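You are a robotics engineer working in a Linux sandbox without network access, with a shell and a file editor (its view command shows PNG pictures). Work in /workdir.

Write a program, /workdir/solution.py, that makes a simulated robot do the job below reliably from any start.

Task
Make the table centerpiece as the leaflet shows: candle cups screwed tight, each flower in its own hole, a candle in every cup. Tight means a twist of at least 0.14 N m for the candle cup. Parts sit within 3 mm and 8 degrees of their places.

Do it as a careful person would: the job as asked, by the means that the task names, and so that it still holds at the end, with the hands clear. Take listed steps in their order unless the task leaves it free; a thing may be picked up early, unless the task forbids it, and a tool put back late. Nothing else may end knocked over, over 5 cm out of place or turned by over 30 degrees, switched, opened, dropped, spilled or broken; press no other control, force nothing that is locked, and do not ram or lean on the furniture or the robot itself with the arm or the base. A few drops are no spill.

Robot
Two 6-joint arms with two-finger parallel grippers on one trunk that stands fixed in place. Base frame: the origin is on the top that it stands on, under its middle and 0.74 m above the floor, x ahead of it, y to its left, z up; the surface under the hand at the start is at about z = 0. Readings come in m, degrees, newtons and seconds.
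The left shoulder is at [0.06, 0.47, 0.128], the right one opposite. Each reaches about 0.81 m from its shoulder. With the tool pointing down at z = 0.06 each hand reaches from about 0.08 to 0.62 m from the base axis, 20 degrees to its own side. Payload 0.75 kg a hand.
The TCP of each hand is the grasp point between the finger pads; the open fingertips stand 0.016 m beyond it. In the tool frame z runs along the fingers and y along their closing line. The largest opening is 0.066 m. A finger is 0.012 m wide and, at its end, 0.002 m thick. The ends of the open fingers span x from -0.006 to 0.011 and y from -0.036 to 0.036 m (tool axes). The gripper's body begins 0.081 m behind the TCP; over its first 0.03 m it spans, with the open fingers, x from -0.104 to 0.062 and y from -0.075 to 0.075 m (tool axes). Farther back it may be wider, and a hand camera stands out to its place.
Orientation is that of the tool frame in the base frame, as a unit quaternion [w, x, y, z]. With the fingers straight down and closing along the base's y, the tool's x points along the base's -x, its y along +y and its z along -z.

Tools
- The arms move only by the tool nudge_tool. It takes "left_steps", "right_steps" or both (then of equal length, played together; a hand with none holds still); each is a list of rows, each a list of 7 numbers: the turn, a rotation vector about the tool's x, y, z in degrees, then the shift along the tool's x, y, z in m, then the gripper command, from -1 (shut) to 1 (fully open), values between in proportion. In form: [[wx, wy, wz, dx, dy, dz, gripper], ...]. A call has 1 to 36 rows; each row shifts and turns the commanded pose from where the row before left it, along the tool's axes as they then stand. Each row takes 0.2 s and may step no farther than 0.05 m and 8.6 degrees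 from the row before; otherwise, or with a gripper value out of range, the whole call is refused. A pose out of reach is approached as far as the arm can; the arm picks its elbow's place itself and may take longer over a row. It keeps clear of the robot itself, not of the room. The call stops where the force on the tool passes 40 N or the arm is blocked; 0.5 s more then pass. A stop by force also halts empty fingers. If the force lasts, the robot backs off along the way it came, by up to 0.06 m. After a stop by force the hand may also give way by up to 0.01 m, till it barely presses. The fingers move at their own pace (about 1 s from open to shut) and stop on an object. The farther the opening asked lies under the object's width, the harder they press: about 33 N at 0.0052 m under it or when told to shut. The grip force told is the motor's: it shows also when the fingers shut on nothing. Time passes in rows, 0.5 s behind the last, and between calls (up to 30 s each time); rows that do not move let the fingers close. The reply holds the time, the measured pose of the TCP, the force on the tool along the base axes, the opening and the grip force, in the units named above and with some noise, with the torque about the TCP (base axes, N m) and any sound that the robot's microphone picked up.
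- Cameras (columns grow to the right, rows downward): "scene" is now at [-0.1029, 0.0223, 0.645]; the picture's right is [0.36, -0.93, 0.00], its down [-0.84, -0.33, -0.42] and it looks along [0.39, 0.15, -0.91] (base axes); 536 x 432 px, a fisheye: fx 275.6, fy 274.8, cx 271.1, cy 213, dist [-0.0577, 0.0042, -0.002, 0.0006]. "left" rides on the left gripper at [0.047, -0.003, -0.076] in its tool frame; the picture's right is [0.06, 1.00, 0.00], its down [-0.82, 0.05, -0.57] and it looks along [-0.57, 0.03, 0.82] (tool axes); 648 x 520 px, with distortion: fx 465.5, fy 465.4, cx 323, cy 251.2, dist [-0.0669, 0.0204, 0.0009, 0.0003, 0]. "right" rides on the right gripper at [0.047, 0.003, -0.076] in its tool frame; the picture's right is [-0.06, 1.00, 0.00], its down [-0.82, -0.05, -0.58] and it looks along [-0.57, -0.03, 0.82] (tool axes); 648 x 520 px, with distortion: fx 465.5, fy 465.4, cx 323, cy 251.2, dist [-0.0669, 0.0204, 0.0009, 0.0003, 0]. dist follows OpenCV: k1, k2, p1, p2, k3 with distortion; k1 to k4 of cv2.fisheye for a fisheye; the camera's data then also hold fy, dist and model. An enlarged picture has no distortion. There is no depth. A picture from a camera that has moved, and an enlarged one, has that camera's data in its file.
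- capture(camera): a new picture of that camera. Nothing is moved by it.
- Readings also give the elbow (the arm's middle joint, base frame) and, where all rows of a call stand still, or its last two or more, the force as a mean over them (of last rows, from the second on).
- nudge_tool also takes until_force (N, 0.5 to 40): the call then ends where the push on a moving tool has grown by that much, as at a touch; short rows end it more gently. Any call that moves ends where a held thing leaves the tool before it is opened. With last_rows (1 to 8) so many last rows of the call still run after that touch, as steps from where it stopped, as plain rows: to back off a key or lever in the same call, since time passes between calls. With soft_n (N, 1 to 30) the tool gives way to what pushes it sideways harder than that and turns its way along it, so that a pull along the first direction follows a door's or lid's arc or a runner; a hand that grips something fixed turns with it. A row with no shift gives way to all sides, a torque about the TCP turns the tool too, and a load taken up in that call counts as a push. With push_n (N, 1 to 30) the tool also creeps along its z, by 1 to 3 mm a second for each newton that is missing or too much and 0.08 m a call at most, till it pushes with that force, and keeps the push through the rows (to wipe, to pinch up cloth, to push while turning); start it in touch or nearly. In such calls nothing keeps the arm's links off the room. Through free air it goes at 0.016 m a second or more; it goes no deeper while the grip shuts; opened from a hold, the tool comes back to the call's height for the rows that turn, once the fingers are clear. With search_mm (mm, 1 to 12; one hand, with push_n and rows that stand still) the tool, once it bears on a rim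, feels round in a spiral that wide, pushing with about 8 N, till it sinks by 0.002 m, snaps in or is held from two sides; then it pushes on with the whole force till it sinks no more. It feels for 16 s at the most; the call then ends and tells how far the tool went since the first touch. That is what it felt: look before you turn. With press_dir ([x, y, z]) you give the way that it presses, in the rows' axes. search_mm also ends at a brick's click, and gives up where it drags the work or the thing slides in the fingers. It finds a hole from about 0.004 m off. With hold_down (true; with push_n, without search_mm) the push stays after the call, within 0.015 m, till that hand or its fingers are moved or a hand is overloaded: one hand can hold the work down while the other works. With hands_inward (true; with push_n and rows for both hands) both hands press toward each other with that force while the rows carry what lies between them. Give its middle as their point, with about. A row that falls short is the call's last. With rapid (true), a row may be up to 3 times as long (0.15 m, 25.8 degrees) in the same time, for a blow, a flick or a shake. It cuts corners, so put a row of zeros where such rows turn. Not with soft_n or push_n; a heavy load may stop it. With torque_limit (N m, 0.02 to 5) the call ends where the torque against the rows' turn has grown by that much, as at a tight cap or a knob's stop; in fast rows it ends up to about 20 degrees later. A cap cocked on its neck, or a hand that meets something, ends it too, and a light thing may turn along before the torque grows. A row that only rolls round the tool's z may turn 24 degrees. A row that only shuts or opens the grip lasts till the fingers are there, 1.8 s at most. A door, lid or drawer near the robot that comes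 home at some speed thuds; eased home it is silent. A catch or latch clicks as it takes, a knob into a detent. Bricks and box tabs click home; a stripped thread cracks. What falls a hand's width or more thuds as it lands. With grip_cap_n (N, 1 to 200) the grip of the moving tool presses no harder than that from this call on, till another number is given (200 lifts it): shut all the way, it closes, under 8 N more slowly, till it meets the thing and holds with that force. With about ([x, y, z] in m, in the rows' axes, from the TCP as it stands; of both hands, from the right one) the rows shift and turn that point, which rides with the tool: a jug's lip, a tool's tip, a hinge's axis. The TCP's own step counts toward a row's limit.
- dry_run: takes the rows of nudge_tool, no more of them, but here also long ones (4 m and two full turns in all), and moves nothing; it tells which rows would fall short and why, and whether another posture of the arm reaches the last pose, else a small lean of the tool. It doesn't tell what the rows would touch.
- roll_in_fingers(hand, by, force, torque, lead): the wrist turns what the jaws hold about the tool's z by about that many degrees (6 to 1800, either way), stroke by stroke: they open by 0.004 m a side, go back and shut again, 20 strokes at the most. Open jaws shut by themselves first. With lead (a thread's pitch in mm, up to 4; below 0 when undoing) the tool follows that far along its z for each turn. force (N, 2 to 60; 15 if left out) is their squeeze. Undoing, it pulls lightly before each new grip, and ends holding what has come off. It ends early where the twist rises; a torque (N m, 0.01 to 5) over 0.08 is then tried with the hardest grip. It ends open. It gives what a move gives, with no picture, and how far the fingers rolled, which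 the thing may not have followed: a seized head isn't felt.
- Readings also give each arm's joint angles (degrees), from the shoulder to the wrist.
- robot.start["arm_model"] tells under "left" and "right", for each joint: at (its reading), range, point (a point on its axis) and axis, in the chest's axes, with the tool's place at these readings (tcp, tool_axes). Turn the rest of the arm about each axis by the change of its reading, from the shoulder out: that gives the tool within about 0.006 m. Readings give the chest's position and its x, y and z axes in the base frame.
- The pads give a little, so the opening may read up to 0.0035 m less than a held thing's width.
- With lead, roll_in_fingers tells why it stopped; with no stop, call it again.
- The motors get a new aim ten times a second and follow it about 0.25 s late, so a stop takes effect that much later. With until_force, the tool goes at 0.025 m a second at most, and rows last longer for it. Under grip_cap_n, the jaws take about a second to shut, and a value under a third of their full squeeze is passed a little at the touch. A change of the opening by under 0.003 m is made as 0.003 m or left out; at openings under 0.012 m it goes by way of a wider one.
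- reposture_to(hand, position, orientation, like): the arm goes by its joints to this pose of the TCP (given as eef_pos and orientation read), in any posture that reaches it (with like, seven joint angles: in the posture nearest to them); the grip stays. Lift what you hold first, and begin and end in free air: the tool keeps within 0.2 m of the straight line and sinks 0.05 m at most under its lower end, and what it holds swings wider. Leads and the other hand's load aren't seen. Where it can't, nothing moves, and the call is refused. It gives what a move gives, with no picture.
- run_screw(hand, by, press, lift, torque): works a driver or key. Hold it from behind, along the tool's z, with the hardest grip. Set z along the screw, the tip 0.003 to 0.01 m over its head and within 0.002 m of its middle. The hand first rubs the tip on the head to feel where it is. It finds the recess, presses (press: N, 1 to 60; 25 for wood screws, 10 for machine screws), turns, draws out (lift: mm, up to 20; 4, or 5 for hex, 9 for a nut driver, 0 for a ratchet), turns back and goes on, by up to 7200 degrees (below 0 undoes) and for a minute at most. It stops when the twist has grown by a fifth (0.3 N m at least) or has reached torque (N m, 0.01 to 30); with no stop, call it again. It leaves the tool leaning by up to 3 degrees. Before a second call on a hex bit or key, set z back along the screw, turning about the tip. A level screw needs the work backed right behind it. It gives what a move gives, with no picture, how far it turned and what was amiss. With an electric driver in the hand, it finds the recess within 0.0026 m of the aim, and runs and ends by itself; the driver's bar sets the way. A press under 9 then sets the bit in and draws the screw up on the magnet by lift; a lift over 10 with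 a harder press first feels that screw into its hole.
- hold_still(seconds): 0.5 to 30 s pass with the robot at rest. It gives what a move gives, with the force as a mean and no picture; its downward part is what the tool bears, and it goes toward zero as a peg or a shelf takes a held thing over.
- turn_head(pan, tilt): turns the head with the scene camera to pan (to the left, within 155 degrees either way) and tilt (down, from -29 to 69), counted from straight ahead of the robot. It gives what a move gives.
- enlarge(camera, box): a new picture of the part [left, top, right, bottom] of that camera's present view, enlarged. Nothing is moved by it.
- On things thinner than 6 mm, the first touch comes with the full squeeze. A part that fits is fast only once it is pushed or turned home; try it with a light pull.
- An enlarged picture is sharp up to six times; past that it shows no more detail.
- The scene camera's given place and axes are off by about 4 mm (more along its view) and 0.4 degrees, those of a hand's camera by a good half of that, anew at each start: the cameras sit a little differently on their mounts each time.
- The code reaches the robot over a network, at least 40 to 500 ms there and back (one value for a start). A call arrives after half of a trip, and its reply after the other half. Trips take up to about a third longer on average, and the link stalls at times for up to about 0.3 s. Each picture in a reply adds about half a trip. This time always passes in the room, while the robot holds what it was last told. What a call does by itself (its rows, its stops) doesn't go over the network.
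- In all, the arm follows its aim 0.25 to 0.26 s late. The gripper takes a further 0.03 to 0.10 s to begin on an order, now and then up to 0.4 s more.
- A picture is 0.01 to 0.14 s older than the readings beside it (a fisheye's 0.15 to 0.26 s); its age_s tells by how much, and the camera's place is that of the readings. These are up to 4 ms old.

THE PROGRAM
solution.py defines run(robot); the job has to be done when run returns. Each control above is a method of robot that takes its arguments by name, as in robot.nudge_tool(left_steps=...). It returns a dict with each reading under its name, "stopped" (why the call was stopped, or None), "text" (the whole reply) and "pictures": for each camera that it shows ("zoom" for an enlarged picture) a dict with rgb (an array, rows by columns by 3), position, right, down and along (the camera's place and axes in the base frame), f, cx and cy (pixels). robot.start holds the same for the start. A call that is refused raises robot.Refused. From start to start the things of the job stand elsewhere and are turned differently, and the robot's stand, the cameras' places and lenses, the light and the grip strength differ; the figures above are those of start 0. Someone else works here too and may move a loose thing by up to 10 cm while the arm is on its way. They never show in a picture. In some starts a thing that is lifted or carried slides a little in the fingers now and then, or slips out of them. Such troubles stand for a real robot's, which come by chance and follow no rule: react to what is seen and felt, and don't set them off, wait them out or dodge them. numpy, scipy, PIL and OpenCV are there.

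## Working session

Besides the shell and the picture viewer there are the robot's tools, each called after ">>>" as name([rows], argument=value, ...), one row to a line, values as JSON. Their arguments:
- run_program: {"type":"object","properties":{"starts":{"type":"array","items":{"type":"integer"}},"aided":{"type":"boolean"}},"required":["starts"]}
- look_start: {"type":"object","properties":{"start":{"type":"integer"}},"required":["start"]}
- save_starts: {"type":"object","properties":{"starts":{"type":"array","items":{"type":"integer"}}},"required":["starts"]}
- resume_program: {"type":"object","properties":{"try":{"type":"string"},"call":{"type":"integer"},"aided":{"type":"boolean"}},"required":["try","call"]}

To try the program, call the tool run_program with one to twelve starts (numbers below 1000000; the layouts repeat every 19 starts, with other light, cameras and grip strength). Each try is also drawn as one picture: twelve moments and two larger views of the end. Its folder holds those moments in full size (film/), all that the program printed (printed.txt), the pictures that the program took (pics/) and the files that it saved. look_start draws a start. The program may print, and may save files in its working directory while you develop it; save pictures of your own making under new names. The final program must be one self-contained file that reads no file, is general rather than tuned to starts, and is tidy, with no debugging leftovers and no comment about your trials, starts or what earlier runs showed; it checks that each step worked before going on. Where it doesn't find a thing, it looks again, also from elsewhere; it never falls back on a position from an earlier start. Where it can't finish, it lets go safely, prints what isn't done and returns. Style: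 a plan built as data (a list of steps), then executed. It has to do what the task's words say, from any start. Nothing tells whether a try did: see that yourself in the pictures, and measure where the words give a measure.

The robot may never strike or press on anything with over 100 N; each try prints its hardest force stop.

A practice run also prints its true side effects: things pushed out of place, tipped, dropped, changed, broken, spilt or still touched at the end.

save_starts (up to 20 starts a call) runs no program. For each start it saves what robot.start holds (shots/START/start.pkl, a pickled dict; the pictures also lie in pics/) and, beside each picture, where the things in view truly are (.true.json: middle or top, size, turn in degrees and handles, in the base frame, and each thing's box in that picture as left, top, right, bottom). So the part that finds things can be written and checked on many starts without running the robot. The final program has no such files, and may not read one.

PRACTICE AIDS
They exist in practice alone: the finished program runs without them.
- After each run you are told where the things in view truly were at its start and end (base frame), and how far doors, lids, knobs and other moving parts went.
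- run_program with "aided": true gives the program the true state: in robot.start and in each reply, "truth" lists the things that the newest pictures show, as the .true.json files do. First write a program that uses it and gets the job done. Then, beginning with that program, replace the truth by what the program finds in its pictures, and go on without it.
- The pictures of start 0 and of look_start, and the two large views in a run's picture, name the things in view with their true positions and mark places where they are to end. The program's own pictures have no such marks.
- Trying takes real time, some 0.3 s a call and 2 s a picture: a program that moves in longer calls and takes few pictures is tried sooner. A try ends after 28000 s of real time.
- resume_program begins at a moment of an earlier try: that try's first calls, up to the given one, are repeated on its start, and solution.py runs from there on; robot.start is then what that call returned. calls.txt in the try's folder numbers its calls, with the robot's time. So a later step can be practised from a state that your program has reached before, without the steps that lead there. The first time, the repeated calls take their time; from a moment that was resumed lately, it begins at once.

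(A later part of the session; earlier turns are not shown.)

```bash
cd /workdir && cat src/85_fitting.py src/90_plan.py
```

```text
# ---------------------------------------------------------------- fitting the parts

TIGHT = 0.27  # N m as read; the wrist's own friction is part of it
RELAY_COST = 3.0
TIGHT_SPOT = 5.0  # a pick that adds more cost than this is better not tried as the part lies


@dataclass(eq=False)
class Seat:
    """Where a part belongs: its lower end in the planter's axes, and how high above that it begins to enter."""
    shape: Shape
    name: str
    place: np.ndarray
    depth: float
    base: "Seat" = None  # the seat that has to be filled first
    part: Thing = None
    tried: bool = False  # whether a part has been brought here since the last look
    done: bool = False


def stroke_lengths(q, ok):
    """For each of the SPINS: through how many of them the hand can turn on clockwise from there."""
    onward = ok & np.roll(ok, 1) & (np.abs(q - np.roll(q, 1, 0)).max(1) < 45 * DEG)
    return np.cumprod([np.roll(onward, step) for step in range(len(ok) - 1)], 0).sum(0)


class Fitter(Handler):
    """Brings parts to their seats."""

    def seat_pose(self, seat, height=0):
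        return self.room.planter.pose @ shift(seat.place + UP * height)

    def way_to_seat(self, arm, hold, width, seat):
        """The best way to seat a part held like that: its cost (infinite if there is none), spin and stroke."""
        poses = self.seat_pose(seat) @ SPINS @ invert(hold)
        heights = (0, seat.depth + 0.015, APPROACH + 0.005)
        q, ok, strain = reachable(arm, *(raised(poses, height) for height in (-0.004, *heights)))
        costs, strokes = np.full(len(SPINS), np.inf), np.zeros(len(SPINS))
        if ok.any():
            gap = np.min([self.clearance(arm, arm.solve(raised(poses[ok], height))[0], width + 0.01, without=[seat.part], alone=True)
                          for height in heights], 0)
            costs[ok] = np.where(gap > 0, 1.5 * strain[ok] + 2 * np.clip(1 - gap / 0.007, 0, 1) ** 2, np.inf)
        if seat.shape is CUP:
            strokes = stroke_lengths(q, np.isfinite(costs) & (strain < 0.7))
            costs = np.where(strokes > 2, costs + 4 / np.sqrt(strokes + 0.01), np.inf)
        else:
            costs += 0.03 * np.abs(q[:, 5])
        costs += 0.6 * np.maximum(np.cos(q[:, 2] - arm.crook), 0)  # a folded arm is steadier
        best = np.argmin(costs)
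        return costs[best], SPINS[best], strokes[best] * 2 * np.pi / len(SPINS)

    def costs_to_seat(self, seat):
        """For each arm and grip: what it costs from there to get the part seated."""
        shape = seat.shape
        seating = np.array([grip in shape.seating_grips for grip in shape.grips])
        costs = np.array([[self.way_to_seat(arm, grip.hold, grip.width, seat)[0] + 0.01 * abs(grip.angle)
                           if fits else np.inf for grip, fits in zip(shape.grips, seating)] for arm in self.arms])
        if shape is CUP:
            costs = np.where(seating, np.minimum(costs, costs.min() + RELAY_COST), costs)
        for _ in range(3):
            costs = np.minimum(costs, (pass_costs(shape) * (1 + 2 * (shape is CUP)) + costs[::-1, None]).min(-1))
        return costs

    def best_way(self, thing, onward):
        """The cheapest way to pick the part up and get it seated: cost, arm, grip, the tool's pose and its opening."""
        ways = [(cost + min(onward[number, index], 9), arm, thing.shape.grips[index], pose, opening)
                for number, arm in enumerate(self.arms) for cost, index, pose, opening in self.ways_to_take(arm, thing)]
        return min(ways, key=lambda way: way[0] + self.chance.uniform(0, self.whim),
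                   default=(20, self.nearest_arm(thing), None, None, None))

    def lies_on_planter(self, thing):
        return self.room.ground(thing.middle[None])[0] == MOSS_HEIGHT

    def fetch(self, seat):
        """Picks up the part that is easiest to bring to the seat; one that lies on the planter goes first."""
        shape = seat.shape
        self.map_table()
        if not self.loose(shape):
            self.search(shape)
        onward = self.costs_to_seat(seat)
        ways = {thing: self.best_way(thing, onward) for thing in self.loose(shape)}
        thing = min(ways, key=lambda thing: ways[thing][0] - 3 * thing.quality - 5 * self.lies_on_planter(thing)
                    + 2 * sum(length(thing.middle - place) < 0.03 for place in self.sought))
        self.sought.append(thing.middle)
        thing = self.study(thing, ways[thing][1])
        cost, arm, grip, pose, opening = self.best_way(thing, onward)
        if cost > onward.min() + TIGHT_SPOT and self.make_room(thing):
            return
        if grip is None:
            raise Setback("the " + shape.name + " cannot be reached")
        say("pick", shape.name, thing.middle, "tilt", round(np.arccos(thing.pose[2, 2]) / DEG), "q", round(thing.quality, 2), arm.side, grip.station, grip.angle, "cost", round(cost, 2), "open", opening, truth_error(self.last_picture, thing.shape, thing.pose))
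        self.pick_up(arm, thing, grip, pose, opening)
        if shape in FLOWERS and self.lies_on_planter(thing) and thing.pose[2, 2] < 0.9:
            self.put_down(arm)
        else:
            self.measure(arm)

    def advance(self, seat):
        """Does the next thing that brings a part nearer to the seat; gives whether it has been put in."""
        arm = next((arm for arm in self.arms if arm.held), None)
        if arm is None:
            return self.fetch(seat)
        shape = seat.shape
        if arm.held.shape is not shape:
            return self.put_down(arm)
        passes = np.array([hands_apart(arm.hold, arm.opening, grip).min() for grip in shape.grips])
        if shape.can_seat(arm.hold, 8) and np.isfinite(self.way_to_seat(arm, arm.hold, arm.opening, seat)[0]):
            if arm.hold_is_sure:
                return self.put_in(arm, seat)
            self.offer(arm, shape.grips[np.argmin(passes + self.chance.uniform(0, 0.3, len(passes)))])
            return False
        passes += self.costs_to_seat(seat)[1 - self.arms.index(arm)] + self.chance.uniform(0, self.whim, len(passes))
        if np.isinf(passes.min()) or shape is CUP and shape.can_seat(arm.hold, 8):
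            self.put_down(arm)
        else:
            self.hand_over(arm, shape.grips[np.argmin(passes)])
        return False

    def hover(self, arm, seat, place):
        """Brings the hand over the seat and finds the planter from there; place is the tool in the seat's axes."""
        self.park(self.other(arm))
        self.go(arm, arm.solve(self.seat_pose(seat, APPROACH) @ place)[0])
        before = self.room.planter.pose
        if not self.follow_planter(self.picture(arm)):
            say("NO MOSS")
            self.park(arm)
            self.track_planter()
            self.go(arm, arm.solve(self.seat_pose(seat, APPROACH) @ place)[0])
        moved = length(carry(self.room.planter.pose, seat.place) - carry(before, seat.place))
        say("planter moved %.1f" % (moved * 1e3))
        if moved > 0.008:
            raise Setback("the planter has been moved")

    def enter(self, arm, seat, place):
        """Brings the part's lower end into the mouth of its seat, feeling round a little if it meets the rim."""
        tip = arm.hold[:3, 3]
        for attempt in range(4):
            aside = shift([*self.chance.normal(0, 0.8 * MM * (attempt > 0), 2), 0])
            above = self.seat_pose(seat, seat.depth + 0.005) @ aside @ place
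            self.slide(arm, raised(above, 0.003), 0.008)
            self.settle(arm, above, tip, 0.7 * MM, 2.5 * MM)
            track = [self.height_in(arm, seat, True)]
            for down in MM * np.array([3, 6, 9, 12]):
                self.settle(arm, raised(above, -down), tip, 0.7 * MM, 1.5 * MM, tries=1)
                track.append(self.height_in(arm, seat, True))
            say("enter", (aside[:2, 3] * 1e3).round(1), *(np.array(track) * 1e3).round(1), arm.force)
            if seat.shape in FLOWERS and self.drift(arm) > 1.5 * MM:
                return False
            if self.height_in(arm, seat) < seat.depth - 0.003:
                return True
        return False

    def put_in(self, arm, seat):
        """Lowers the held part into its seat and lets go; gives False if it has shifted in the fingers on the way."""
        _, spin, stroke = self.way_to_seat(arm, arm.hold, arm.opening, seat)
        self.hover(arm, seat, spin @ invert(arm.hold))
        self.check_hold(arm)
        if not arm.hold_is_sure:
            return False
        place, seat.tried = spin @ invert(arm.hold), True
        if not self.enter(arm, seat, place):
            self.lift(arm, 0.04)
            arm.hold_is_sure, seat.tried = False, arm.opening < 0.003
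            raise Setback("the " + seat.shape.name + " did not go in")
        if seat.shape is CUP:
            self.twist(arm, seat, place, stroke, 0.002)
        else:
            self.slide(arm, self.seat_pose(seat, -0.002) @ place, 0.003)
        say("down", (self.height_in(arm, seat, True) * 1e3).round(1), arm.force, arm.opening)
        self.let_go(arm, 0.01)
        self.lift(arm)
        return True

    def height_in(self, arm, seat, full=False):
        return carry(invert(self.seat_pose(seat)) @ arm.pose, arm.hold[:3, 3])[slice(None) if full else 2]

    def twist(self, arm, seat, place, stroke, height):
        """Turns the held cup clockwise by one stroke at most; gives how far it went and whether it is tight."""
        def turn_to(start, end, step, **options):
            angles = np.linspace(start, end, int((end - start) / step) + 2)[1:]
            self.trace(arm, self.seat_pose(seat, height) @ turn(2, -angles) @ place, **options)

        def turned(near):
            now = invert(self.seat_pose(seat)) @ arm.pose @ invert(place) @ turn(2, near)
            return near - np.arctan2(now[1, 0], now[0, 0])

        def resistance():
            return -arm.torque @ arm.pose[:3, 2]

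        angle = short_steps = 0
        while angle < stroke - DEG and resistance() < TIGHT:
            short_steps = 3 if resistance() > 0.11 else max(short_steps - 1, 0)
            goal = min(angle + (3 if short_steps else 90) * DEG, stroke)
            try:
                turn_to(angle, goal, 6 * DEG, **({} if short_steps else {"torque_limit": 0.11}))
                angle = goal
            except Setback:
                angle, short_steps = max(turned(goal), angle + 2 * DEG), 5
            say("twist", "%.0f" % (angle / DEG), "tz %.2f" % resistance(), (self.height_in(arm, seat, True) * 1e3).round(1), arm.opening, self.peek(arm, seat) if resistance() > TIGHT else "")
            if arm.opening < 0.025:
                raise Setback("the fingers slid off the candle cup")
        return angle, resistance() >= TIGHT

    def tighten(self, seat):
        """Turns a cup that stands on its stud, stroke by stroke, until it is tight."""
        ways = [(*self.way_to_seat(arm, grip.hold, grip.width, seat), arm, grip) for arm in self.arms for grip in CUP.seating_grips]
        cost, spin, stroke, arm, grip = min(ways, key=lambda way: way[0] + 0.01 * abs(way[4].angle) + self.chance.uniform(0, self.whim))
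        if np.isinf(cost):
            raise Setback("the candle cup cannot be reached")
        say("tighten", arm.side, grip.angle, round(stroke / DEG))
        place, height = spin @ invert(grip.hold), 0.002
        self.set_grip(arm, grip.width + LEEWAY)
        self.hover(arm, seat, place)
        self.slide(arm, self.seat_pose(seat, 0.025) @ place)
        self.settle(arm, self.seat_pose(seat, 0.025) @ place, carry(grip.hold, UP * grip.station), MM, 4 * MM, tries=4)
        self.slide(arm, self.seat_pose(seat, height) @ place, 0.006)
        for _ in range(int(1800 * DEG / stroke) + 1):
            seat.part.pose = self.seat_pose(seat, height) @ spin
            self.line_up(arm, seat.part.pose @ invert(grip.hold), carry(grip.hold, UP * grip.station))
            self.shut_on(arm, seat.part, grip)
            angle, tight = self.twist(arm, seat, place, stroke, height - MM)
            self.let_go(arm)
            seat.part.pose = self.seat_pose(seat)
            if tight:
                return self.lift(arm)
            self.trace(arm, self.seat_pose(seat, height) @ turn(2, -np.linspace(angle, 0, int(angle / (8 * DEG)) + 2)) @ place)
        self.lift(arm)
        raise Setback("the candle cup does not get tight")

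    def sits(self, seat, pictures, slack):
        """The part in the seat as the pictures show it, and whether it sits at most that much too high."""
        shape, home = seat.shape, self.seat_pose(seat)
        floor = home[2, 3] + (0.04 if shape in FLOWERS else 0.002 if shape is CUP else seat.depth)
        part = Thing(shape, *fit_part(shape, home, pictures, (2 * MM, 2 * MM, 6 * MM), (0.03, 0.03, 0.1), floor=floor))
        off = part.middle - carry(home, shape.middle)
        note("fit", pose=part.pose, shape=shape.name, pics=[p.n for p in pictures])
        say("sits", seat.name, len(pictures), "q %.2f" % part.quality, (off * 1e3).round(1), truth_error(pictures[-1], shape, part.pose) if pictures else "")
        return part, part.quality > (0.5 if shape is CUP else 0.35) and length(off[:2]) < 0.005 and off[2] < slack

    def inspect(self, seat, slack=0.0022):
        """Looks from two sides whether a part sits in the seat, and enters it in the map if so."""
        room, middle = self.room, carry(self.seat_pose(seat), seat.shape.middle)
        for arm in self.arms:
            if arm.held:
                self.park(arm)
        room.things = [thing for thing in room.things if thing is not seat.part
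                       and (thing.seat or thing.holder or length(thing.middle - middle) > 0.025)]
        expected, seat.part = Thing(seat.shape, self.seat_pose(seat)), None
        room.things.append(expected)
        for _ in range(2):
            pictures = self.look_at(middle, 2, leans=(30, 45), half=0.1)
            for picture in pictures:
                self.follow_planter(picture)
            part, sits = self.sits(seat, pictures, slack)
            if sits:
                expected.pose, expected.seat, seat.part = part.pose, seat, expected
                break
        seat.tried = False
        return seat.part is not None


# ---------------------------------------------------------------- the plan

FLOWER_ROWS = [ROSE, HYDRANGEA, MARIGOLD, HYDRANGEA, ROSE,  # along the bow
               ROSE, MARIGOLD, HYDRANGEA, MARIGOLD, ROSE]
TRIES = 10
MISHAPS = (Setback, ValueError, IndexError, cv2.error)


def make_plan():
    """The leaflet's steps: each is an action and the seats that it is done on."""
    cups = [Seat(CUP, f"stud {number}", stud + UP * MM, 10 * MM) for number, stud in enumerate(STUDS, 1)]
    flowers = [Seat(shape, f"hole {number}", hole - UP * 23 * MM, 23 * MM)
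               for number, (shape, hole) in enumerate(zip(FLOWER_ROWS, HOLES), 1)]
    candles = [Seat(CANDLE, f"cup {number}", cup.place + UP * 17.5 * MM, 22.5 * MM, cup) for number, cup in enumerate(cups, 1)]
    return [
        ("screw on", cups),
        ("put in", [seat for seat in flowers if seat.shape is ROSE]),
        ("put in", [seat for seat in flowers if seat.shape is HYDRANGEA]),
        ("put in", [seat for seat in flowers if seat.shape is MARIGOLD]),
        ("check", flowers),
        ("put in", candles),
        ("check", flowers + candles),
    ]


class Builder(Fitter):
    """Works the plan off."""

    def fit(self, seat, slack=0.0022):
        """Gets a part into the seat; gives whether it sits."""
        if seat.tried and self.inspect(seat, slack):
            return True
        for _ in range(10):
            if self.advance(seat):
                return self.inspect(seat, slack)
        raise Setback("the " + seat.shape.name + " keeps shifting in the fingers")

    def screw_on(self, seat):
        if not self.fit(seat, 0.007):
            return False
        seat.tried = True
        self.tighten(seat)
        sits, seat.tried = self.inspect(seat), True
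        return sits

    def check(self, seat):
        """Makes sure that the part still sits, by the head's camera if that shows it; else fits it anew."""
        if seat.done:
            for arm in self.arms:
                self.park(arm)
            self.track_planter()
            if self.sits(seat, [self.picture(points=corners(seat.part.middle, [0.04, 0.04, 0.07]))], 0.003)[1]:
                return True
        seat.done, seat.tried = False, True
        return self.fit(seat)

    def insist(self, action, *arguments):
        """Tries an action till it has worked; gives whether it has."""
        for attempt in range(TRIES):
            self.whim = 0.4 * attempt
            try:
                for arm in self.arms:
                    if arm.held and attempt % 3 == 2:
                        self.put_down(arm)
                if action(*arguments):
                    return True
            except MISHAPS as setback:
                say("SETBACK", setback if isinstance(setback, Setback) else traceback.format_exc())
                with suppress(*MISHAPS):
                    self.recover()
        return False

    def in_best_order(self, seats):
        """The seats far from the parts come first, so that no hand has to reach over what is done."""
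        supply = np.mean([thing.middle for thing in self.loose(seats[0].shape)] or [np.zeros(3)], 0)
        return sorted(seats, key=lambda seat: -length(self.seat_pose(seat)[:3, 3] - supply))

    def clear_hands(self):
        for arm in self.arms:
            if arm.held:
                self.put_down(arm)
            self.park(arm)
        return True

    def build(self, plan):
        actions = {"screw on": self.screw_on, "put in": self.fit, "check": self.check}
        if self.insist(self.get_ready):
            for action, seats in plan:
                for seat in self.in_best_order(seats):
                    say("=====", action, seat.shape.name, seat.name)
                    if seat.base is None or seat.base.done:
                        seat.done = self.insist(actions[action], seat)
        self.insist(self.clear_hands)


def run(robot):
    plan = make_plan()
    Builder(robot).build(plan)
    for seat in dict.fromkeys(seat for _, seats in plan for seat in seats if not seat.done):
        print(f"Not done: {seat.shape.name} in {seat.name}")
```

```bash
cd /workdir && cat src/30_picture.py src/45_things.py; cat src/50_seeing.py | head -230
```

```text
# ---------------------------------------------------------------- pictures

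def camera_pose(data):
    pose = shift(data["position"])
    pose[:3, :3] = Rotation.from_matrix(np.array([data["right"], data["down"], data["along"]]).T).as_matrix()
    return pose


def lens_box(lens, pose, points):
    """The box in a camera's raw view that holds the points."""
    local = carry(invert(pose), points)
    off_axis = np.minimum(np.arctan2(length(local[:, :2]), local[:, 2]), 1.2)
    radius = off_axis if lens["model"] == "fisheye" else np.tan(np.minimum(off_axis, 0.9))
    radius = radius * (1 + lens["dist"][0] * radius ** 2 + lens["dist"][1] * radius ** 4)
    pixels = [lens["cx"], lens["cy"]] + lens["f"] * radius[:, None] * unit(local[:, :2])
    size = np.array(lens["rgb"].shape[1::-1])
    first = np.clip(np.floor(pixels.min(0)), 0, size - 40)
    last = np.clip(np.ceil(pixels.max(0)), first + 40, size)
    return [int(value) for value in (*first, *last)]


class Picture:
    """An enlarged picture (free of distortion) with the true pose of its camera."""

    def __init__(self, data, pose):
        self.rgb, self.pose = np.ascontiguousarray(data["rgb"]), pose
        self.focus, self.centre = data["f"], np.array([data["cx"], data["cy"]])
        self.size = np.array(self.rgb.shape[1::-1])

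    @cached_property
    def colours(self):
        return colour_maps(self.rgb)

    @cached_property
    def tones(self):
        """Brightness and two measures of colour, scaled so that a step in any of them counts alike."""
        return log_colour(self.rgb) @ np.float32([[0, 2, 0], [1, -2, -2], [0, 0, 2]])

    @property
    def origin(self):
        return self.pose[:3, 3]

    def within(self, frame):
        """The same picture with its camera's pose told in the frame's axes."""
        other = copy.copy(self)
        other.pose = invert(frame) @ self.pose
        return other

    def project(self, points, pose=None):
        local = carry(invert(self.pose if pose is None else pose), points)
        return self.centre + self.focus * local[..., :2] / np.maximum(local[..., 2:], 1e-3)

    def shows(self, points, border=0):
        pixels = self.project(points)
        return ((pixels >= border) & (pixels <= self.size - 1 - border)).all(-1)

    def rays(self, pixels):
        flat = (np.asarray(pixels, float) - self.centre) / self.focus
        return unit(np.concatenate([flat, np.ones_like(flat[..., :1])], -1) @ self.pose[:3, :3].T)

    def at_height(self, pixels, height):
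        rays = self.rays(pixels)
        return self.origin + rays * (height - self.origin[2]) / np.minimum(rays[..., 2:], -0.02)

    def scale(self, point):
        """Pixels for each metre at that point."""
        return self.focus / max((point - self.origin) @ self.pose[:3, 2], 0.02)

    def sample(self, layer, pixels):
        pixels = np.asarray(pixels, np.float32)
        return cv2.remap(layer, pixels[..., 0], pixels[..., 1], cv2.INTER_LINEAR)

    def flatten(self, plane, half_size, step, pose=None):
        """The picture as it lies on a plane; columns run along the plane's x, rows along its y."""
        x, y = np.meshgrid(*[np.arange(-half, half + step / 2, step) for half in half_size])
        points = carry(plane, np.stack([x, y, 0 * x], -1))
        blur = 0.4 * step * self.scale(plane[:3, 3])
        source = cv2.GaussianBlur(self.rgb, (0, 0), min(blur, 3)) if blur > 0.6 else self.rgb
        return self.sample(source, self.project(points, pose))


def blobs(mask, least=1):
    """The connected parts of a mask, each as its pixels (column, row), largest first."""
    _, labels, stats, _ = cv2.connectedComponentsWithStats(mask.astype(np.uint8))
    found = []
    for label in np.argsort(-stats[:, 4]):
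        left, top, width, height, area = stats[label]
        if label and area >= least:
            found.append(np.argwhere(labels[top:top + height, left:left + width] == label)[:, ::-1] + [left, top])
    return found


def morph(mask, operation, radius):
    size = 2 * max(int(round(radius)), 1) + 1
    kernel = cv2.getStructuringElement(cv2.MORPH_ELLIPSE, (size, size))
    return cv2.morphologyEx(mask.astype(np.uint8), operation, kernel) > 0


def log_colour(rgb, blur=1.0):
    return np.log(cv2.GaussianBlur(rgb.astype(np.float32), (0, 0), blur) + 4)


def colour_maps(rgb):
    """For each colour: 1 where a pixel has it, -1 where it has another, 0 where the black robot hides the view."""
    red, green, blue = np.moveaxis(log_colour(rgb), -1, 0)
    warm, cool = red - green, blue - green
    rosy, glare = warm + 0.45 * cool, red - np.log(228)
    plain = np.hypot(warm, cool) < 0.3
    shade = green - (np.percentile(green[plain][::17], 70) if plain.sum() > 100 else 4.9)
    margins = {
        "pink": [warm - 0.27, cool + 0.22, warm - cool - 0.05],
        "purple": [cool - 0.17, cool - warm, rosy - 0.12],
        "green": [-0.19 - rosy, -0.2 - cool, 0.04 - warm, -glare],
        "amber": [np.maximum(np.min([-0.4 - cool, warm - 0.06, np.maximum(0.03 - rosy, -0.85 - cool)], 0),
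                             np.min([glare, -0.25 - cool, -0.05 - rosy], 0))],
        "wood": [warm - 0.15, -0.18 - cool, rosy - 0.02, cool + 0.85],
        "wax": [0.35 * shade + 0.5 * (warm - cool) - 0.15, 0.2 - warm, cool + 0.42, rosy + 0.15, 0.4 * shade + 0.12]}
    lit = ~(plain & (shade < -0.75))
    maps = {colour: np.clip(np.min(terms, 0) / 0.05, -1, 1) * lit for colour, terms in margins.items()}
    return {**maps, "yellowness": warm / 2 - cool}

# ---------------------------------------------------------------- the parts

LEVELS = MM * np.array([0, 8, 20, 32, 45, 64, 85])  # table, hole in a rack, another part, rack, moss, in and on a cup


def hold_pose(station, angle, beyond):
    """A part in the tool's axes: gripped at that station, its lower end turned from the tool's z toward x."""
    return shift(UP * beyond) @ turn(1, angle + np.pi) @ shift(-UP * station)


@dataclass(eq=False)
class Grip:
    hold: np.ndarray
    width: float
    station: float
    angle: float


class Shape:
    """A part that is round about its axis. Its z runs from the end that goes into the seat to the top.

    pieces: convex profiles (z, radius) with their colour; balls: (z, radius, colour) that fill it;
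    grips: (z, width, depth beyond the TCP, angles for hold_pose); leans: how it may lie, the usual way first. All in mm and degrees.
    """

    def __init__(self, name, colour, middle, pieces, balls, grips, seating, leans, stations, squeeze=12):
        self.name, self.colour, self.middle = name, colour, UP * middle * MM
        self.squeeze, self.seating = squeeze, seating
        spokes = turn(2, np.arange(0, 360, 10) * DEG)[:, :3, 0]
        self.pieces = [(shade, MM * np.concatenate([radius * spokes + z * UP for z, radius in profile]))
                       for shade, profile in pieces]
        self.points = np.concatenate([points for _, points in self.pieces])
        self.balls = MM * np.array([(0, 0, z, radius) for z, radius, _ in balls])
        self.ball_colours = np.array([shade for _, _, shade in balls])
        self.grips = [Grip(hold_pose(z * MM, angle * DEG, beyond * MM), width * MM, z * MM, angle)
                      for z, width, beyond, angles in grips for angle in angles]
        self.seating_grips = [grip for grip in self.grips if self.can_seat(grip.hold, 0)]
        lean, heading, station, level = mesh(leans, np.arange(0, 360, 8), stations, LEVELS)
        keep = (heading == 0) | (lean % 180 > 0)
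        self.rests = (turn(2, heading * DEG) @ turn(1, lean * DEG) @ shift(-UP * MM * station[:, None]))[keep]
        self.rest_levels, self.rest_is_odd = level[keep], lean[keep] != leans[0]
        self.rest_heights = self.rest_levels - carry(self.rests, self.points[::3])[..., 2].min(1)

    def can_seat(self, hold, slack):
        """Whether it is held high enough, and at an angle at which the hand camera sees its lower end."""
        lowest, least, most = self.seating
        return invert(hold)[2, 3] > lowest * MM and least - slack <= np.arctan2(-hold[0, 2], -hold[2, 2]) / DEG <= most + slack


def flower(name, colour, middle, width, lean, head):
    stem = [("green", [(0, 1.2), (4.5, 3), (24, 3)]), ("green", [(24, 6.5), (39, 6.5)])]
    balls = [(z, radius, "green") for z, radius in ((4, 3), (11, 3), (18, 3), (28, 6.5), (35, 6.5))]
    return Shape(name, colour, middle, stem + [(colour, head)], balls + [(middle, width / 2, colour)],
                 [(25, 13, 8, (-140, -115, -90, 90, 115, 140, 180)),
                  (middle + 3 * (lean < 90), width + 1, 3, (-110, -90, -70, -45, -20, 0, 20, 28, 45, 70, 90, 110))],
                 (45, 15, 30), (lean, 0, 15, 30, 45, 58, lean + 11, lean - 9, 115, 130, 150, 180), [middle])


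ROSE = flower("rose", "pink", 55, 38, 71, [(39.5, 7), (43, 13), (50, 17.5), (62, 20), (66, 15)])
HYDRANGEA = flower("hydrangea", "purple", 58, 39, 90, [(41, 8), (46, 15.5), (53, 19.5), (62, 19.5), (69, 15.5), (74, 7)])
MARIGOLD = flower("marigold", "amber", 54, 35, 90, [(42, 8), (46, 15), (52, 18.3), (57, 18.3), (62, 14.5), (66, 7)])
FLOWERS = (ROSE, HYDRANGEA, MARIGOLD)
CUP = Shape("candle cup", "amber", 21,
            [("amber", [(0, 14), (15, 14)]), ("amber", [(15, 21), (17, 21)]), ("amber", [(17, 15), (40, 15)])],
            [(10, 14, "amber"), (17, 19, "amber"), (31, 16, "amber")], [(31, 30, 8, (-30, -15, 0, 15, 30)), (29, 30, 5, (-110, -90, 90, 110)), (7, 26, 9, (-90, 90, 180))],
            (30, -32, 32), (0, 60, 105, 180), [18], squeeze=32)
CANDLE = Shape("candle", "wax", 60, [("wax", [(0, 11), (56, 11), (119.5, 8.5)])],
               [(z, min(11, 13.2 - z / 25), "wax") for z in range(11, 120, 12)],
               [(100, 17.5, 2, (-90, -65, -45, -30, -15, 0, 10, 90)), (55, 19.5, 6, (-110, -90, -65, 65, 90, 110))],
               (85, -67, 12), (0, 90), range(15, 115, 8))
SHAPES = (CUP, *FLOWERS, CANDLE)


class Thing:
    """A part on the table, in a hand or in its seat."""

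    def __init__(self, shape, pose, quality=1.0):
        self.shape, self.pose, self.quality = shape, pose, quality
        self.holder = self.seat = None

    @property
    def middle(self):
        return carry(self.pose, self.shape.middle)

    def balls(self):
        return place_balls(self.pose, self.shape.balls)


# ---------------------------------------------------------------- finding parts in pictures

PATTERN_STEP = 0.15 * MM


def outline(shape, pose, picture, floor=-1.0):
    """For each piece of the part: spots on its outline, their pixels and their outward normals."""
    scale, hulls = picture.scale(carry(pose, shape.middle)), []
    for _, points in shape.pieces:
        points = carry(pose, points)
        pixels = picture.project(points)
        order = cv2.convexHull(pixels.astype(np.float32), returnPoints=False).ravel()
        sides = pixels[np.roll(order, -1)] - pixels[order]
        hulls.append((points[np.append(order, order[0])], pixels[order], unit(sides[:, ::-1] * [1, -1]),
                      np.append(0, np.cumsum(length(sides)))))
    for piece, (points, _, normals, arc) in enumerate(hulls):
        marks = np.arange(0, arc[-1], max(1.5 * MM * scale, arc[-1] / 300))
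        spots = np.stack([np.interp(marks, arc, column) for column in points.T], 1)
        pixels, normals = picture.project(spots), normals[np.searchsorted(arc, marks, "right") - 1]
        free = picture.shows(spots, 3) & (spots[:, 2] > floor)
        for _, ring, outward, _ in hulls[:piece] + hulls[piece + 1:]:
            free &= ((pixels[:, None] - ring) * outward).sum(-1).max(1) > MM * scale
        if free.any():
            yield piece, spots[free], pixels[free], normals[free]


def find_edges(picture, colour, pixels, normals, reach, band):
    """How far out from each pixel the colour ends (pixels), whether it clearly does, and whether it is missing."""
    steps = np.arange(-reach - band, reach + band) + 0.5
    lines = np.clip(pixels[:, None] + steps[:, None] * normals[:, None], 0, picture.size - 1)
    values = picture.sample(picture.colours[colour], lines)
    sums = np.cumsum(np.pad(np.where(values == 0, -1, values), ((0, 0), (1, 0))), 1) / band
    inner, outer = sums[:, band:-band] - sums[:, :-2 * band], sums[:, 2 * band:] - sums[:, band:-band]
    offsets, strength = np.arange(-reach, reach + 1), np.minimum(inner, -outer)
    rows, best = np.arange(len(pixels)), np.argmax(strength - 0.3 * np.abs(offsets) / reach, 1)
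    return offsets[best] + 0.5 * band * (inner + outer)[rows, best], strength[rows, best] > 0.4, values[:, :reach].mean(1) < -0.6


def find_steps(picture, pixels, normals, reach):
    """How far out from each pixel (in pixels) the nearest sharp step in brightness or colour lies, and whether there is one."""
    offsets = np.arange(-reach - 3, reach + 4)
    lines = pixels[:, None] + offsets[:, None] * normals[:, None]
    tones = sum(picture.sample(picture.tones, np.clip(lines + aside * normals[:, None, ::-1] * [1, -1], 0, picture.size - 1))
                for aside in (-3, 0, 3)) / 3
    steps = length(tones[:, 4:] - tones[:, :-4])
    peaks = np.where((steps[:, 1:-1] > steps[:, 2:]) & (steps[:, 1:-1] >= steps[:, :-2]), steps[:, 1:-1], 0)
    best = np.argmax(np.tanh(peaks / 0.2) - 0.5 * np.abs(offsets[3:-3]) / reach - (peaks < 0.06), 1)
    return offsets[3:-3][best], peaks[np.arange(len(pixels)), best] >= 0.06


def fit_part(shape, pose, pictures, doubt=(10 * MM, 10 * MM, 3 * MM), sway=(0.3, 0.3, 0.1), pivot=None, floor=-1.0,
             by_colour=True):
    """The pose near that one whose outline lies on the edges in the pictures, and the share of it that does.

    doubt and sway tell how far the pivot and the direction of the axis may differ along each axis;
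    what lies below the floor is hidden. An edge is where the part's colour ends, or else any sharp step.
    """
    pivot, first, swell = shape.middle if pivot is None else pivot, pose, np.zeros(3)
    blur = 0.6 * MM if by_colour else 0.15 * MM
    for reach in MM * np.array([8, 6, 4, 3, 2, 2] if by_colour else [6, 4, 3, 2, 1.5, 1, 1]):
        centre, rows, misses, weights, judged = carry(pose, pivot), [np.zeros((0, 9))], [[]], [[]], 1e-6
        for picture in pictures:
            scale = picture.scale(centre)
            for piece, spots, pixels, normals in outline(shape, pose, picture, floor):
                colour, span = shape.pieces[piece][0], int(reach * scale) + 1
                if by_colour:
                    miss, clear, missing = find_edges(picture, colour, pixels, normals, span, int(1.2 * MM * scale) + 2)
                    missing &= picture.sample(picture.colours["green"], pixels[None])[0] < 0
                    judged += np.where(clear, 1, np.where(missing, 1.5, 0.5)).sum()
                else:
                    miss, clear = find_steps(picture, pixels, normals, span)
                    judged += len(pixels)
                slant = (normals * (picture.centre - pixels)).sum(1, keepdims=True) / picture.focus
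                across = np.concatenate([normals, slant], 1) @ picture.pose[:3, :3].T
                size = (spots - picture.origin) @ picture.pose[:3, 2] / picture.focus
                rows.append(np.concatenate([np.cross(spots - centre, across), across, np.eye(3)[[piece] * len(spots)]], 1)[clear])
                misses.append((miss * size)[clear])
                weights.append(1 / ((blur / 2 if colour == "green" else blur) + 0.4 * size[clear]))
        rows, misses, weights = (np.concatenate(parts) for parts in (rows, misses, weights))
        prior = np.eye(9)
        prior[:3, :3] = np.cross(np.eye(3), pose[:3, 2]).T
        spread = np.concatenate([sway, doubt, [blur] * 3])
        wanted = np.concatenate([first[:3, 2] - pose[:3, 2], carry(first, pivot) - centre, np.zeros(3)])
        step = np.append(np.zeros(6), swell)
        for loose in (reach, reach / 2, reach / 3):
            trust = weights / (1 + ((rows @ step - misses) / loose) ** 2) / 2
            step = np.linalg.lstsq(np.concatenate([rows * trust[:, None], prior / spread[:, None], [[*pose[:3, 2] / DEG, *[0] * 6]]]),
                                   np.concatenate([misses * trust, wanted / spread, [0]]), rcond=None)[0]
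        pose, swell = shift(centre) @ from_vector(step[:6]) @ shift(-centre) @ pose, step[6:]
    left = rows[:, :6] @ step[:6] + rows[:, 6:] @ np.clip(swell, -1.7 * blur, 1.7 * blur) - misses
    return pose, np.exp(-(left / (3 * blur)) ** 2).sum() / judged


def likeness(shape, poses, picture, floors):
    """For each pose, how well the part's balls cover their colours and no more of them."""
    centres = carry(poses, shape.balls[:, :3])
    pixels = picture.project(centres)
    scale = picture.focus / np.maximum((centres - picture.origin) @ picture.pose[:3, 2], 0.02)
    radii, spokes = shape.balls[:, 3] * scale, turn(2, np.arange(6) * 60 * DEG)[:, :2, 0]
    score = 0
    for ball, colour in enumerate(shape.ball_colours):
        rings = np.stack([0.65 * radii[:, ball], radii[:, ball] + 3.5 * MM * scale[:, ball]], 1)
        spots = pixels[:, ball, None] + (rings[:, :, None, None] * spokes).reshape(len(poses), 12, 2)
        values = picture.sample(picture.colours[colour], spots)
        covered = length(spots[:, :, None] - pixels[:, None]) < radii[:, None] * 1.1
        inner = values[:, :6] * ~covered[:, :6, (shape.ball_colours != colour) & (colour == "green")].any(-1)
        if colour != "green":
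            inner = np.maximum(inner, np.minimum(picture.sample(picture.colours["green"], spots[:, :6]), 0))
        outer = np.maximum(values[:, 6:], 0) * ~covered[:, 6:].any(-1)
        score = score + (inner - 0.7 * outer).mean(1) * np.sqrt(shape.balls[ball, 3]) * (centres[:, ball, 2] > floors)
    return score / np.sqrt(shape.balls[:, 3]).sum()


def seeds(picture, colour):
    """The middles of the patches of a colour that are as wide as a part, widest first, with their radii."""
    mask = morph(picture.colours[colour] > 0, cv2.MORPH_CLOSE, 1)
    if colour != "wax":
        span = min(11 * MM * picture.scale(picture.at_height(picture.size / 2, 0.03)), 45)
        mask |= morph(morph(mask, cv2.MORPH_OPEN, 2), cv2.MORPH_CLOSE, span) & morph(picture.colours["green"] > 0, cv2.MORPH_DILATE, 3)
    depth = cv2.GaussianBlur(cv2.distanceTransform(mask.astype(np.uint8), cv2.DIST_L2, 5), (0, 0), 1.5)
    pixels = np.argwhere((depth > 3) & (depth >= cv2.dilate(depth, np.ones((13, 13)))))[:, ::-1]
    spots = picture.at_height(pixels, 0.03)
    radii = depth[pixels[:, 1], pixels[:, 0]] * ((spots - picture.origin) @ picture.pose[:3, 2]) / picture.focus
    least, most = (6 * MM, 19 * MM) if colour == "wax" else (7 * MM, 32 * MM)
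    return [(radius, pixel) for radius, pixel in zip(radii, pixels) if least < radius < most]


def explains(thing, picture, pixel, colour):
    """Whether the thing accounts for that colour at the pixel."""
    balls = thing.balls()[thing.shape.ball_colours == colour]
    return (length(np.cross(balls[:, :3] - picture.origin, picture.rays(pixel))) < balls[:, 3] + 5 * MM).any()


def guess(shape, picture, pixel, pictures, room):
    """The part that fits best where the pixel looks, or None. An unusual way to lie needs more proof."""
    poses = shift(picture.at_height(pixel, shape.rest_heights[:, None])) @ shape.rests
    middles = carry(poses, shape.middle)
    ground = room.ground(middles)
    over, upright = shape.rest_levels - ground, poses[:, 2, 2] > 0.95
    sunk = upright & (over > -0.026) & (over < -0.005)
    possible = (np.abs(middles - TABLE_CENTRE)[:, :2] < TABLE_HALF - 0.04).all(1) & (sunk | (over > -0.005)) & (over < 0.046)
    possible &= room.gaps(np.pad(middles, ((0, 0), (0, 1))), room.things) > 4 * MM
    if shape is CANDLE:
        possible &= sunk | shape.rest_is_odd & (over < 0.005) | (ground == MOSS_HEIGHT)
    if not possible.any():
        return None
    odd = np.where(sunk, 0.15 * (over > -0.02), 0.12 * shape.rest_is_odd + np.clip(10 * over, 0, 0.3) + 0.2 * shape.rest_is_odd * (shape is CANDLE))
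    poses, odd, floors = poses[possible], odd[possible], np.where(sunk, ground, -1)[possible]
    pictures = [other for other in pictures if other.shows(middles[possible], -20).any()]
    views = len({tuple(other.origin.round(2)) for other in pictures})
    scores = sum(likeness(shape, poses, other, floors) for other in pictures) / len(pictures)
    ranks, fits = np.where(scores > 0.05, scores - odd / views ** 2, -np.inf), []
    index = np.argmax(np.where(odd < 0.01, ranks, ranks - 1))
    while len(fits) < 2 * views and np.isfinite(ranks[index]) and not (fits and fits[0].quality > 0.8):
        standing = odd[index] < 0.01 and poses[index, 2, 2] > 0.99
        pose, quality = fit_part(shape, poses[index], pictures, floor=floors[index],
                                 sway=(0.01, 0.01, 0.1) if standing else (0.3, 0.3, 0.1))
        fits.append(Thing(shape, pose, quality - odd[index] / views))
        ranks[(poses[:, :3, 2] @ poses[index, :3, 2] > 0.94) & (length(poses[:, :3, 3] - poses[index, :3, 3]) < 0.02)] = -np.inf
        index = np.argmax(ranks)
    return max(fits, key=lambda thing: thing.quality, default=None)


def recognise(pictures, room, known=(), shapes=SHAPES):
    """The parts that the pictures show besides the known ones."""
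    found = []
    for colour in dict.fromkeys(shape.colour for shape in shapes):
        patches = [(radius, pixel, picture) for picture in pictures for radius, pixel in seeds(picture, colour)]
        for _, pixel, picture in sorted(patches, key=lambda patch: -patch[0]):
            if room.is_wall(picture, pixel, colour) or any(explains(thing, picture, pixel, colour) for thing in (*known, *found)):
                continue
            guesses = [guess(shape, picture, pixel, pictures, room) for shape in shapes if shape.colour == colour]
            best = max(filter(None, guesses), key=lambda thing: thing.quality, default=None)
            enough = 0.58 if colour == "amber" and room.is_stud(picture, pixel) else 0.3
            if best and best.quality > enough and all(length(best.middle - thing.middle) > 0.02 for thing in (*known, *found)):
                found.append(best)
    return found


def sharpness(shape, poses, picture):
    """For poses that differ by small shifts only, how much of the part's outline lies on steps in the picture."""
    pose, score = poses[len(poses) // 2], np.zeros(len(poses))
    for _, spots, _, normals in outline(shape, pose, picture):
        pixels = picture.project(spots[::2] + (poses - pose)[:, None, :3, 3])
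        span = 0.8 * MM * picture.scale(carry(pose, shape.middle)) * normals[::2]
        steps = length(picture.sample(picture.tones, pixels + span) - picture.sample(picture.tones, pixels - span))
        score += np.tanh(steps / 0.25).mean(1)
    return score


def likely_holds(shape, hold, pictures):
    """How a part may lie in the fingers if it has slid or swung there. The pale candle is told by its edges, not its colour."""
    if shape is not CANDLE:
        x, z, swing = mesh(*[np.arange(-12, 13, 4) * MM] * 2, np.arange(-90, 91, 6) * DEG)
        poses = shift(np.stack([x, 0 * x, z], 1)) @ turn(1, swing) @ hold
        scores = sum(likeness(shape, poses, picture, -1) for picture in pictures)
        return [poses[np.argmax(scores - 0.15 * np.abs(swing) - 6 * np.hypot(x, z))]]
    x, z = mesh(np.arange(-6, 6.1, 1.5) * MM, np.arange(-18, 18.1, 1.5) * MM)
    swings, found = np.arange(-40, 41) * DEG, []
    for start in (hold, hold @ shift(2 * shape.middle) @ turn(1, np.pi)):
        poses = turn(1, swings)[:, None] @ start @ shift(np.stack([x, 0 * x, z], 1))
        scores = np.array([sum(sharpness(shape, row, picture) for picture in pictures) for row in poses])
        scores -= 0.15 * np.abs(swings)[:, None] + 3 * np.hypot(2 * x, z)
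        found.append(poses[np.unravel_index(np.argmax(scores), scores.shape)])
    return found


def fit_held(shape, hold, pictures):
    """A part in the fingers (it and the pictures in the tool's axes): its pose, the fit's quality, and whether
    that pose is sure. One picture is enough only to confirm that the part has neither slid nor swung."""
    def fit(pose, doubt=(2.5 * MM, MM, 2.5 * MM), sway=(0.15, 0.06, 0.15)):
        return fit_part(shape, pose, pictures, doubt, sway, pivot, by_colour=shape is not CANDLE)

    pivot = UP * np.clip(invert(hold)[2, 3], 0, shape.points[:, 2].max())
    near, far = fit(hold), max(map(fit, likely_holds(shape, hold, pictures)), key=lambda result: result[1])
    best = far if far[1] > near[1] + 0.08 else near
    if len(pictures) > 1:
        return *best, True
    still = fit(hold, (0.5 * MM, MM, 0.5 * MM), (0.008, 0.03, 0.008))
    if still[1] > best[1] - 0.1 and length(carry(still[0], pivot) - carry(hold, pivot)) < 2.5 * MM:
        return *still, True
    return *best, False


def petal_pattern(picture, middle):
    """The fine pattern round the middle of a part."""
    plane = shift(middle - picture.origin) @ picture.pose
    return grain_of(picture.flatten(plane, (0.014, 0.014), PATTERN_STEP))
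```

```bash
cd /workdir && cat dev/harness.py dev/exp10.py lg.sh; cat dev/t33.py; ls runs | tail -20
```

```text
# ---- dev harness
import os, pickle, signal, sys, time, traceback
_LOG = []
_T0 = time.time()
_ST = {"n": 0, "t": 0.0, "body": None}
def note(tag, **data):
    _LOG.append(dict(tag=tag, n=_ST["n"], t=_ST["t"], **data))
def say(*a):
    np.set_printoptions(suppress=True, precision=3, linewidth=200)
    if str(a[0])=="SETBACK":
        _ST["set"]=_ST.get("set",0)+1
        if _ST["set"]>MAXSET:raise SystemExit
    with open("log.txt", "a") as f:
        print(f"[{_ST['n']} {_ST['t']:.0f}s {time.time()-_T0:.0f}r]", *a, file=f)
def _save():
    pickle.dump(_LOG, open("log.pkl", "wb"))
def _dog(*a):
    print("WATCHDOG", flush=True); say("WATCHDOG", "".join(traceback.format_stack()[-6:])); _save(); os._exit(3)
class _Spy:
    def __init__(self, robot):
        self._r, self.start, self.Refused = robot, robot.start, robot.Refused
    def __getattr__(self, name):
        def f(**k):
            try:
                r = getattr(self._r, name)(**k)
            except self.Refused as e:
                say("REFUSED", name, e); raise
            _ST["n"] += 1; _ST["t"] = r.get("time", _ST["t"]); _ST["last"] = r
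            note("call", name=name, k=k, r={a: b for a, b in r.items() if a != "pictures"})
            if r.get("stopped"): say("STOPPED", r["stopped"].replace("; the commanded pose is now the measured one","").replace("stopped in ",""))
            s = [l for l in r["text"].split("\n") if "sound" in l or "heard" in l or "microphone" in l]
            if s: say("SOUND", s)
            return r
        return f
_picture = Body.picture
def _spy_picture(self, arm=None, points=None):
    p = _picture(self, arm, points); p.n = _ST["n"]; p.truth = _ST["last"].get("truth"); self.last_picture = p
    note("pic", cam=arm.side if arm else "scene", pose=p.pose, f=p.focus, c=p.centre, truth=p.truth,
         arms=[(a.q, a.opening) for a in self.arms])
    return p
Body.picture = _spy_picture
_follow = Body.follow
def _spy_follow(self, arm, path, far=False, **o):
    q0 = arm.q; _follow(self, arm, path, far, **o)
    note("follow", side=arm.side, q0=q0, goal=path[-1], q=arm.q, lag=arm.lag(), local=not far, rows=len(path), known=arm.aim_known)
Body.follow = _spy_follow
def _key(robot):return tuple(robot.start["left_eef_pos"])+(round(robot.start["pictures"]["scene"]["f"],2),)
def quick_ready(b):
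    f='/workdir/dev/cal/%s.pkl'%'_'.join(map(str,_key(b.robot)))
    if not os.path.exists(f):
        Surveyor.get_ready(b);views=[]
        pickle.dump(dict(arms=[(a.errors,a.lag_sums) for a in b.arms],planter=b.room.planter.__dict__,scene=b.scene_error,views=[(v.rgb,v.focus,v.centre,v.pose) for v in views]),open('cal_'+os.path.basename(f),'wb'));return
    c=pickle.load(open(f,'rb'))
    for a,(e,a.lag_sums) in zip(b.arms,c['arms']):a.set_errors(e)
    b.room.planter=Planter.__new__(Planter);b.room.planter.__dict__.update(c['planter']);b.scene_error=c['scene']
    for a in b.arms:b.reset_aim(a);b.park(a)
    b.turn_head(0,60)
    b.map_table();b.find_bow([b.picture(points=carry(b.room.planter.pose,corners(0,[.19,.1,.03])))]+[Picture(dict(rgb=r,f=f,cx=c_[0],cy=c_[1]),p) for r,f,c_,p in c['views']])
SH={'rose pick':ROSE,'hydrangea pick':HYDRANGEA,'marigold pick':MARIGOLD,'candle cup':CUP,'taper candle':CANDLE}
def true_pose(t):
    h,l=(t['yaw']-90)*DEG,t['tilt']*DEG;ax=np.array([np.cos(h)*np.sin(l),np.sin(h)*np.sin(l),np.cos(l)])
    return along(np.array(t['centre'])-ax*t['size'][2]/2,ax)
def truth_near(p,P,name=''):
    T=[t for t in p.truth if name in t['name']]
    return min(T,key=lambda t:length(np.array(t['centre'])-P)) if T else None
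def truth_error(p,shape,pose):
    T=[t for t in p.truth or [] if SH.get(t['name']) is shape]
    if not T:return ''
    t=min(T,key=lambda t:length(np.array(t['centre'])-pose[:3,3]))
    return 'TRUTH d%s tilt %d/%.1f'%(((carry(pose,UP*t['size'][2]/2)-t['centre'])*1e3).round(1),t['tilt'],np.arccos(pose[2,2])/DEG)
def _peek(self,arm,seat):
    c=self.seat_pose(seat)[:3,3];p=self.picture(arm,corners(c+UP*.02,[.03,.03,.03]))
    if not p.truth:return ''
    t=truth_near(p,c,'cup');u=truth_near(p,c,'planter')
    return (t and (t['yaw'],t['tilt'],t['foot_top_z'][0]),u and (u['centre'][:2],u['yaw']))
Body.peek=_peek
def run(robot):
    signal.signal(signal.SIGALRM, _dog); signal.alarm(LIMIT)
    try:
        main(_Spy(robot))
    except (Exception,SystemExit):
        say(traceback.format_exc()); print(traceback.format_exc()[-100:])
    say("end"); _save()
LIMIT=5400
MAXSET=12
def main(robot):
    b=Builder(robot);b.get_ready=lambda:quick_ready(b) or True;plan=make_plan();b.build(plan)
    print([s.name for _,S in plan for s in S if not s.done])
#!/bin/bash
cat /workdir/runs/$(printf %03d $1)_start${2:-*}/log.txt | sed 's/  */ /g; s/^\[\([0-9]*\) [^]]*\]/\1/; s/\[ /[/g; s/ \]/]/g' | cut -c1-${W:-200}
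from load import *
d=sys.argv[1];L,P=load(d);b=Builder(Stub(int(d.split('_')[1])))
for rg in sys.argv[2:]:
  lo,hi=map(int,rg.split('-'))
  for e in tags(L,'call'):
    if lo<=e['n']<=hi:
        r=e['r'];k=e['k']
        if 'time' not in r or e['name'] in('enlarge',):print(e['n'],e['name'],k.get('camera'));continue
        s=k.get('hand') or ('left' if 'left_steps' in k else 'right')
        t=[l for l in r['text'].split('\n') if not any(l.startswith(x) for x in('time','left_','right_','chest','head'))]
        print(e['n'],e['name'][:5],s,len(k.get(s+'_steps',[])),'t%.1f'%r['time'],r[s+'_eef_pos'],np.round(r[s+'_joint angles']).astype(int).tolist(),np.round(r[s+'_force']).astype(int).tolist(),r[s+'_gripper_width'],' '.join(t)[:int(os.environ.get('W',200))])
026_start9
027_start14
027_start2
027_start5
027_start7
028_start7
029_start7
030_start7
031_start7
032_start7
033_start13
033_start14
033_start2
033_start4
033_start5
033_start7
034_start2
035_start11
035_start2
036_start2
```

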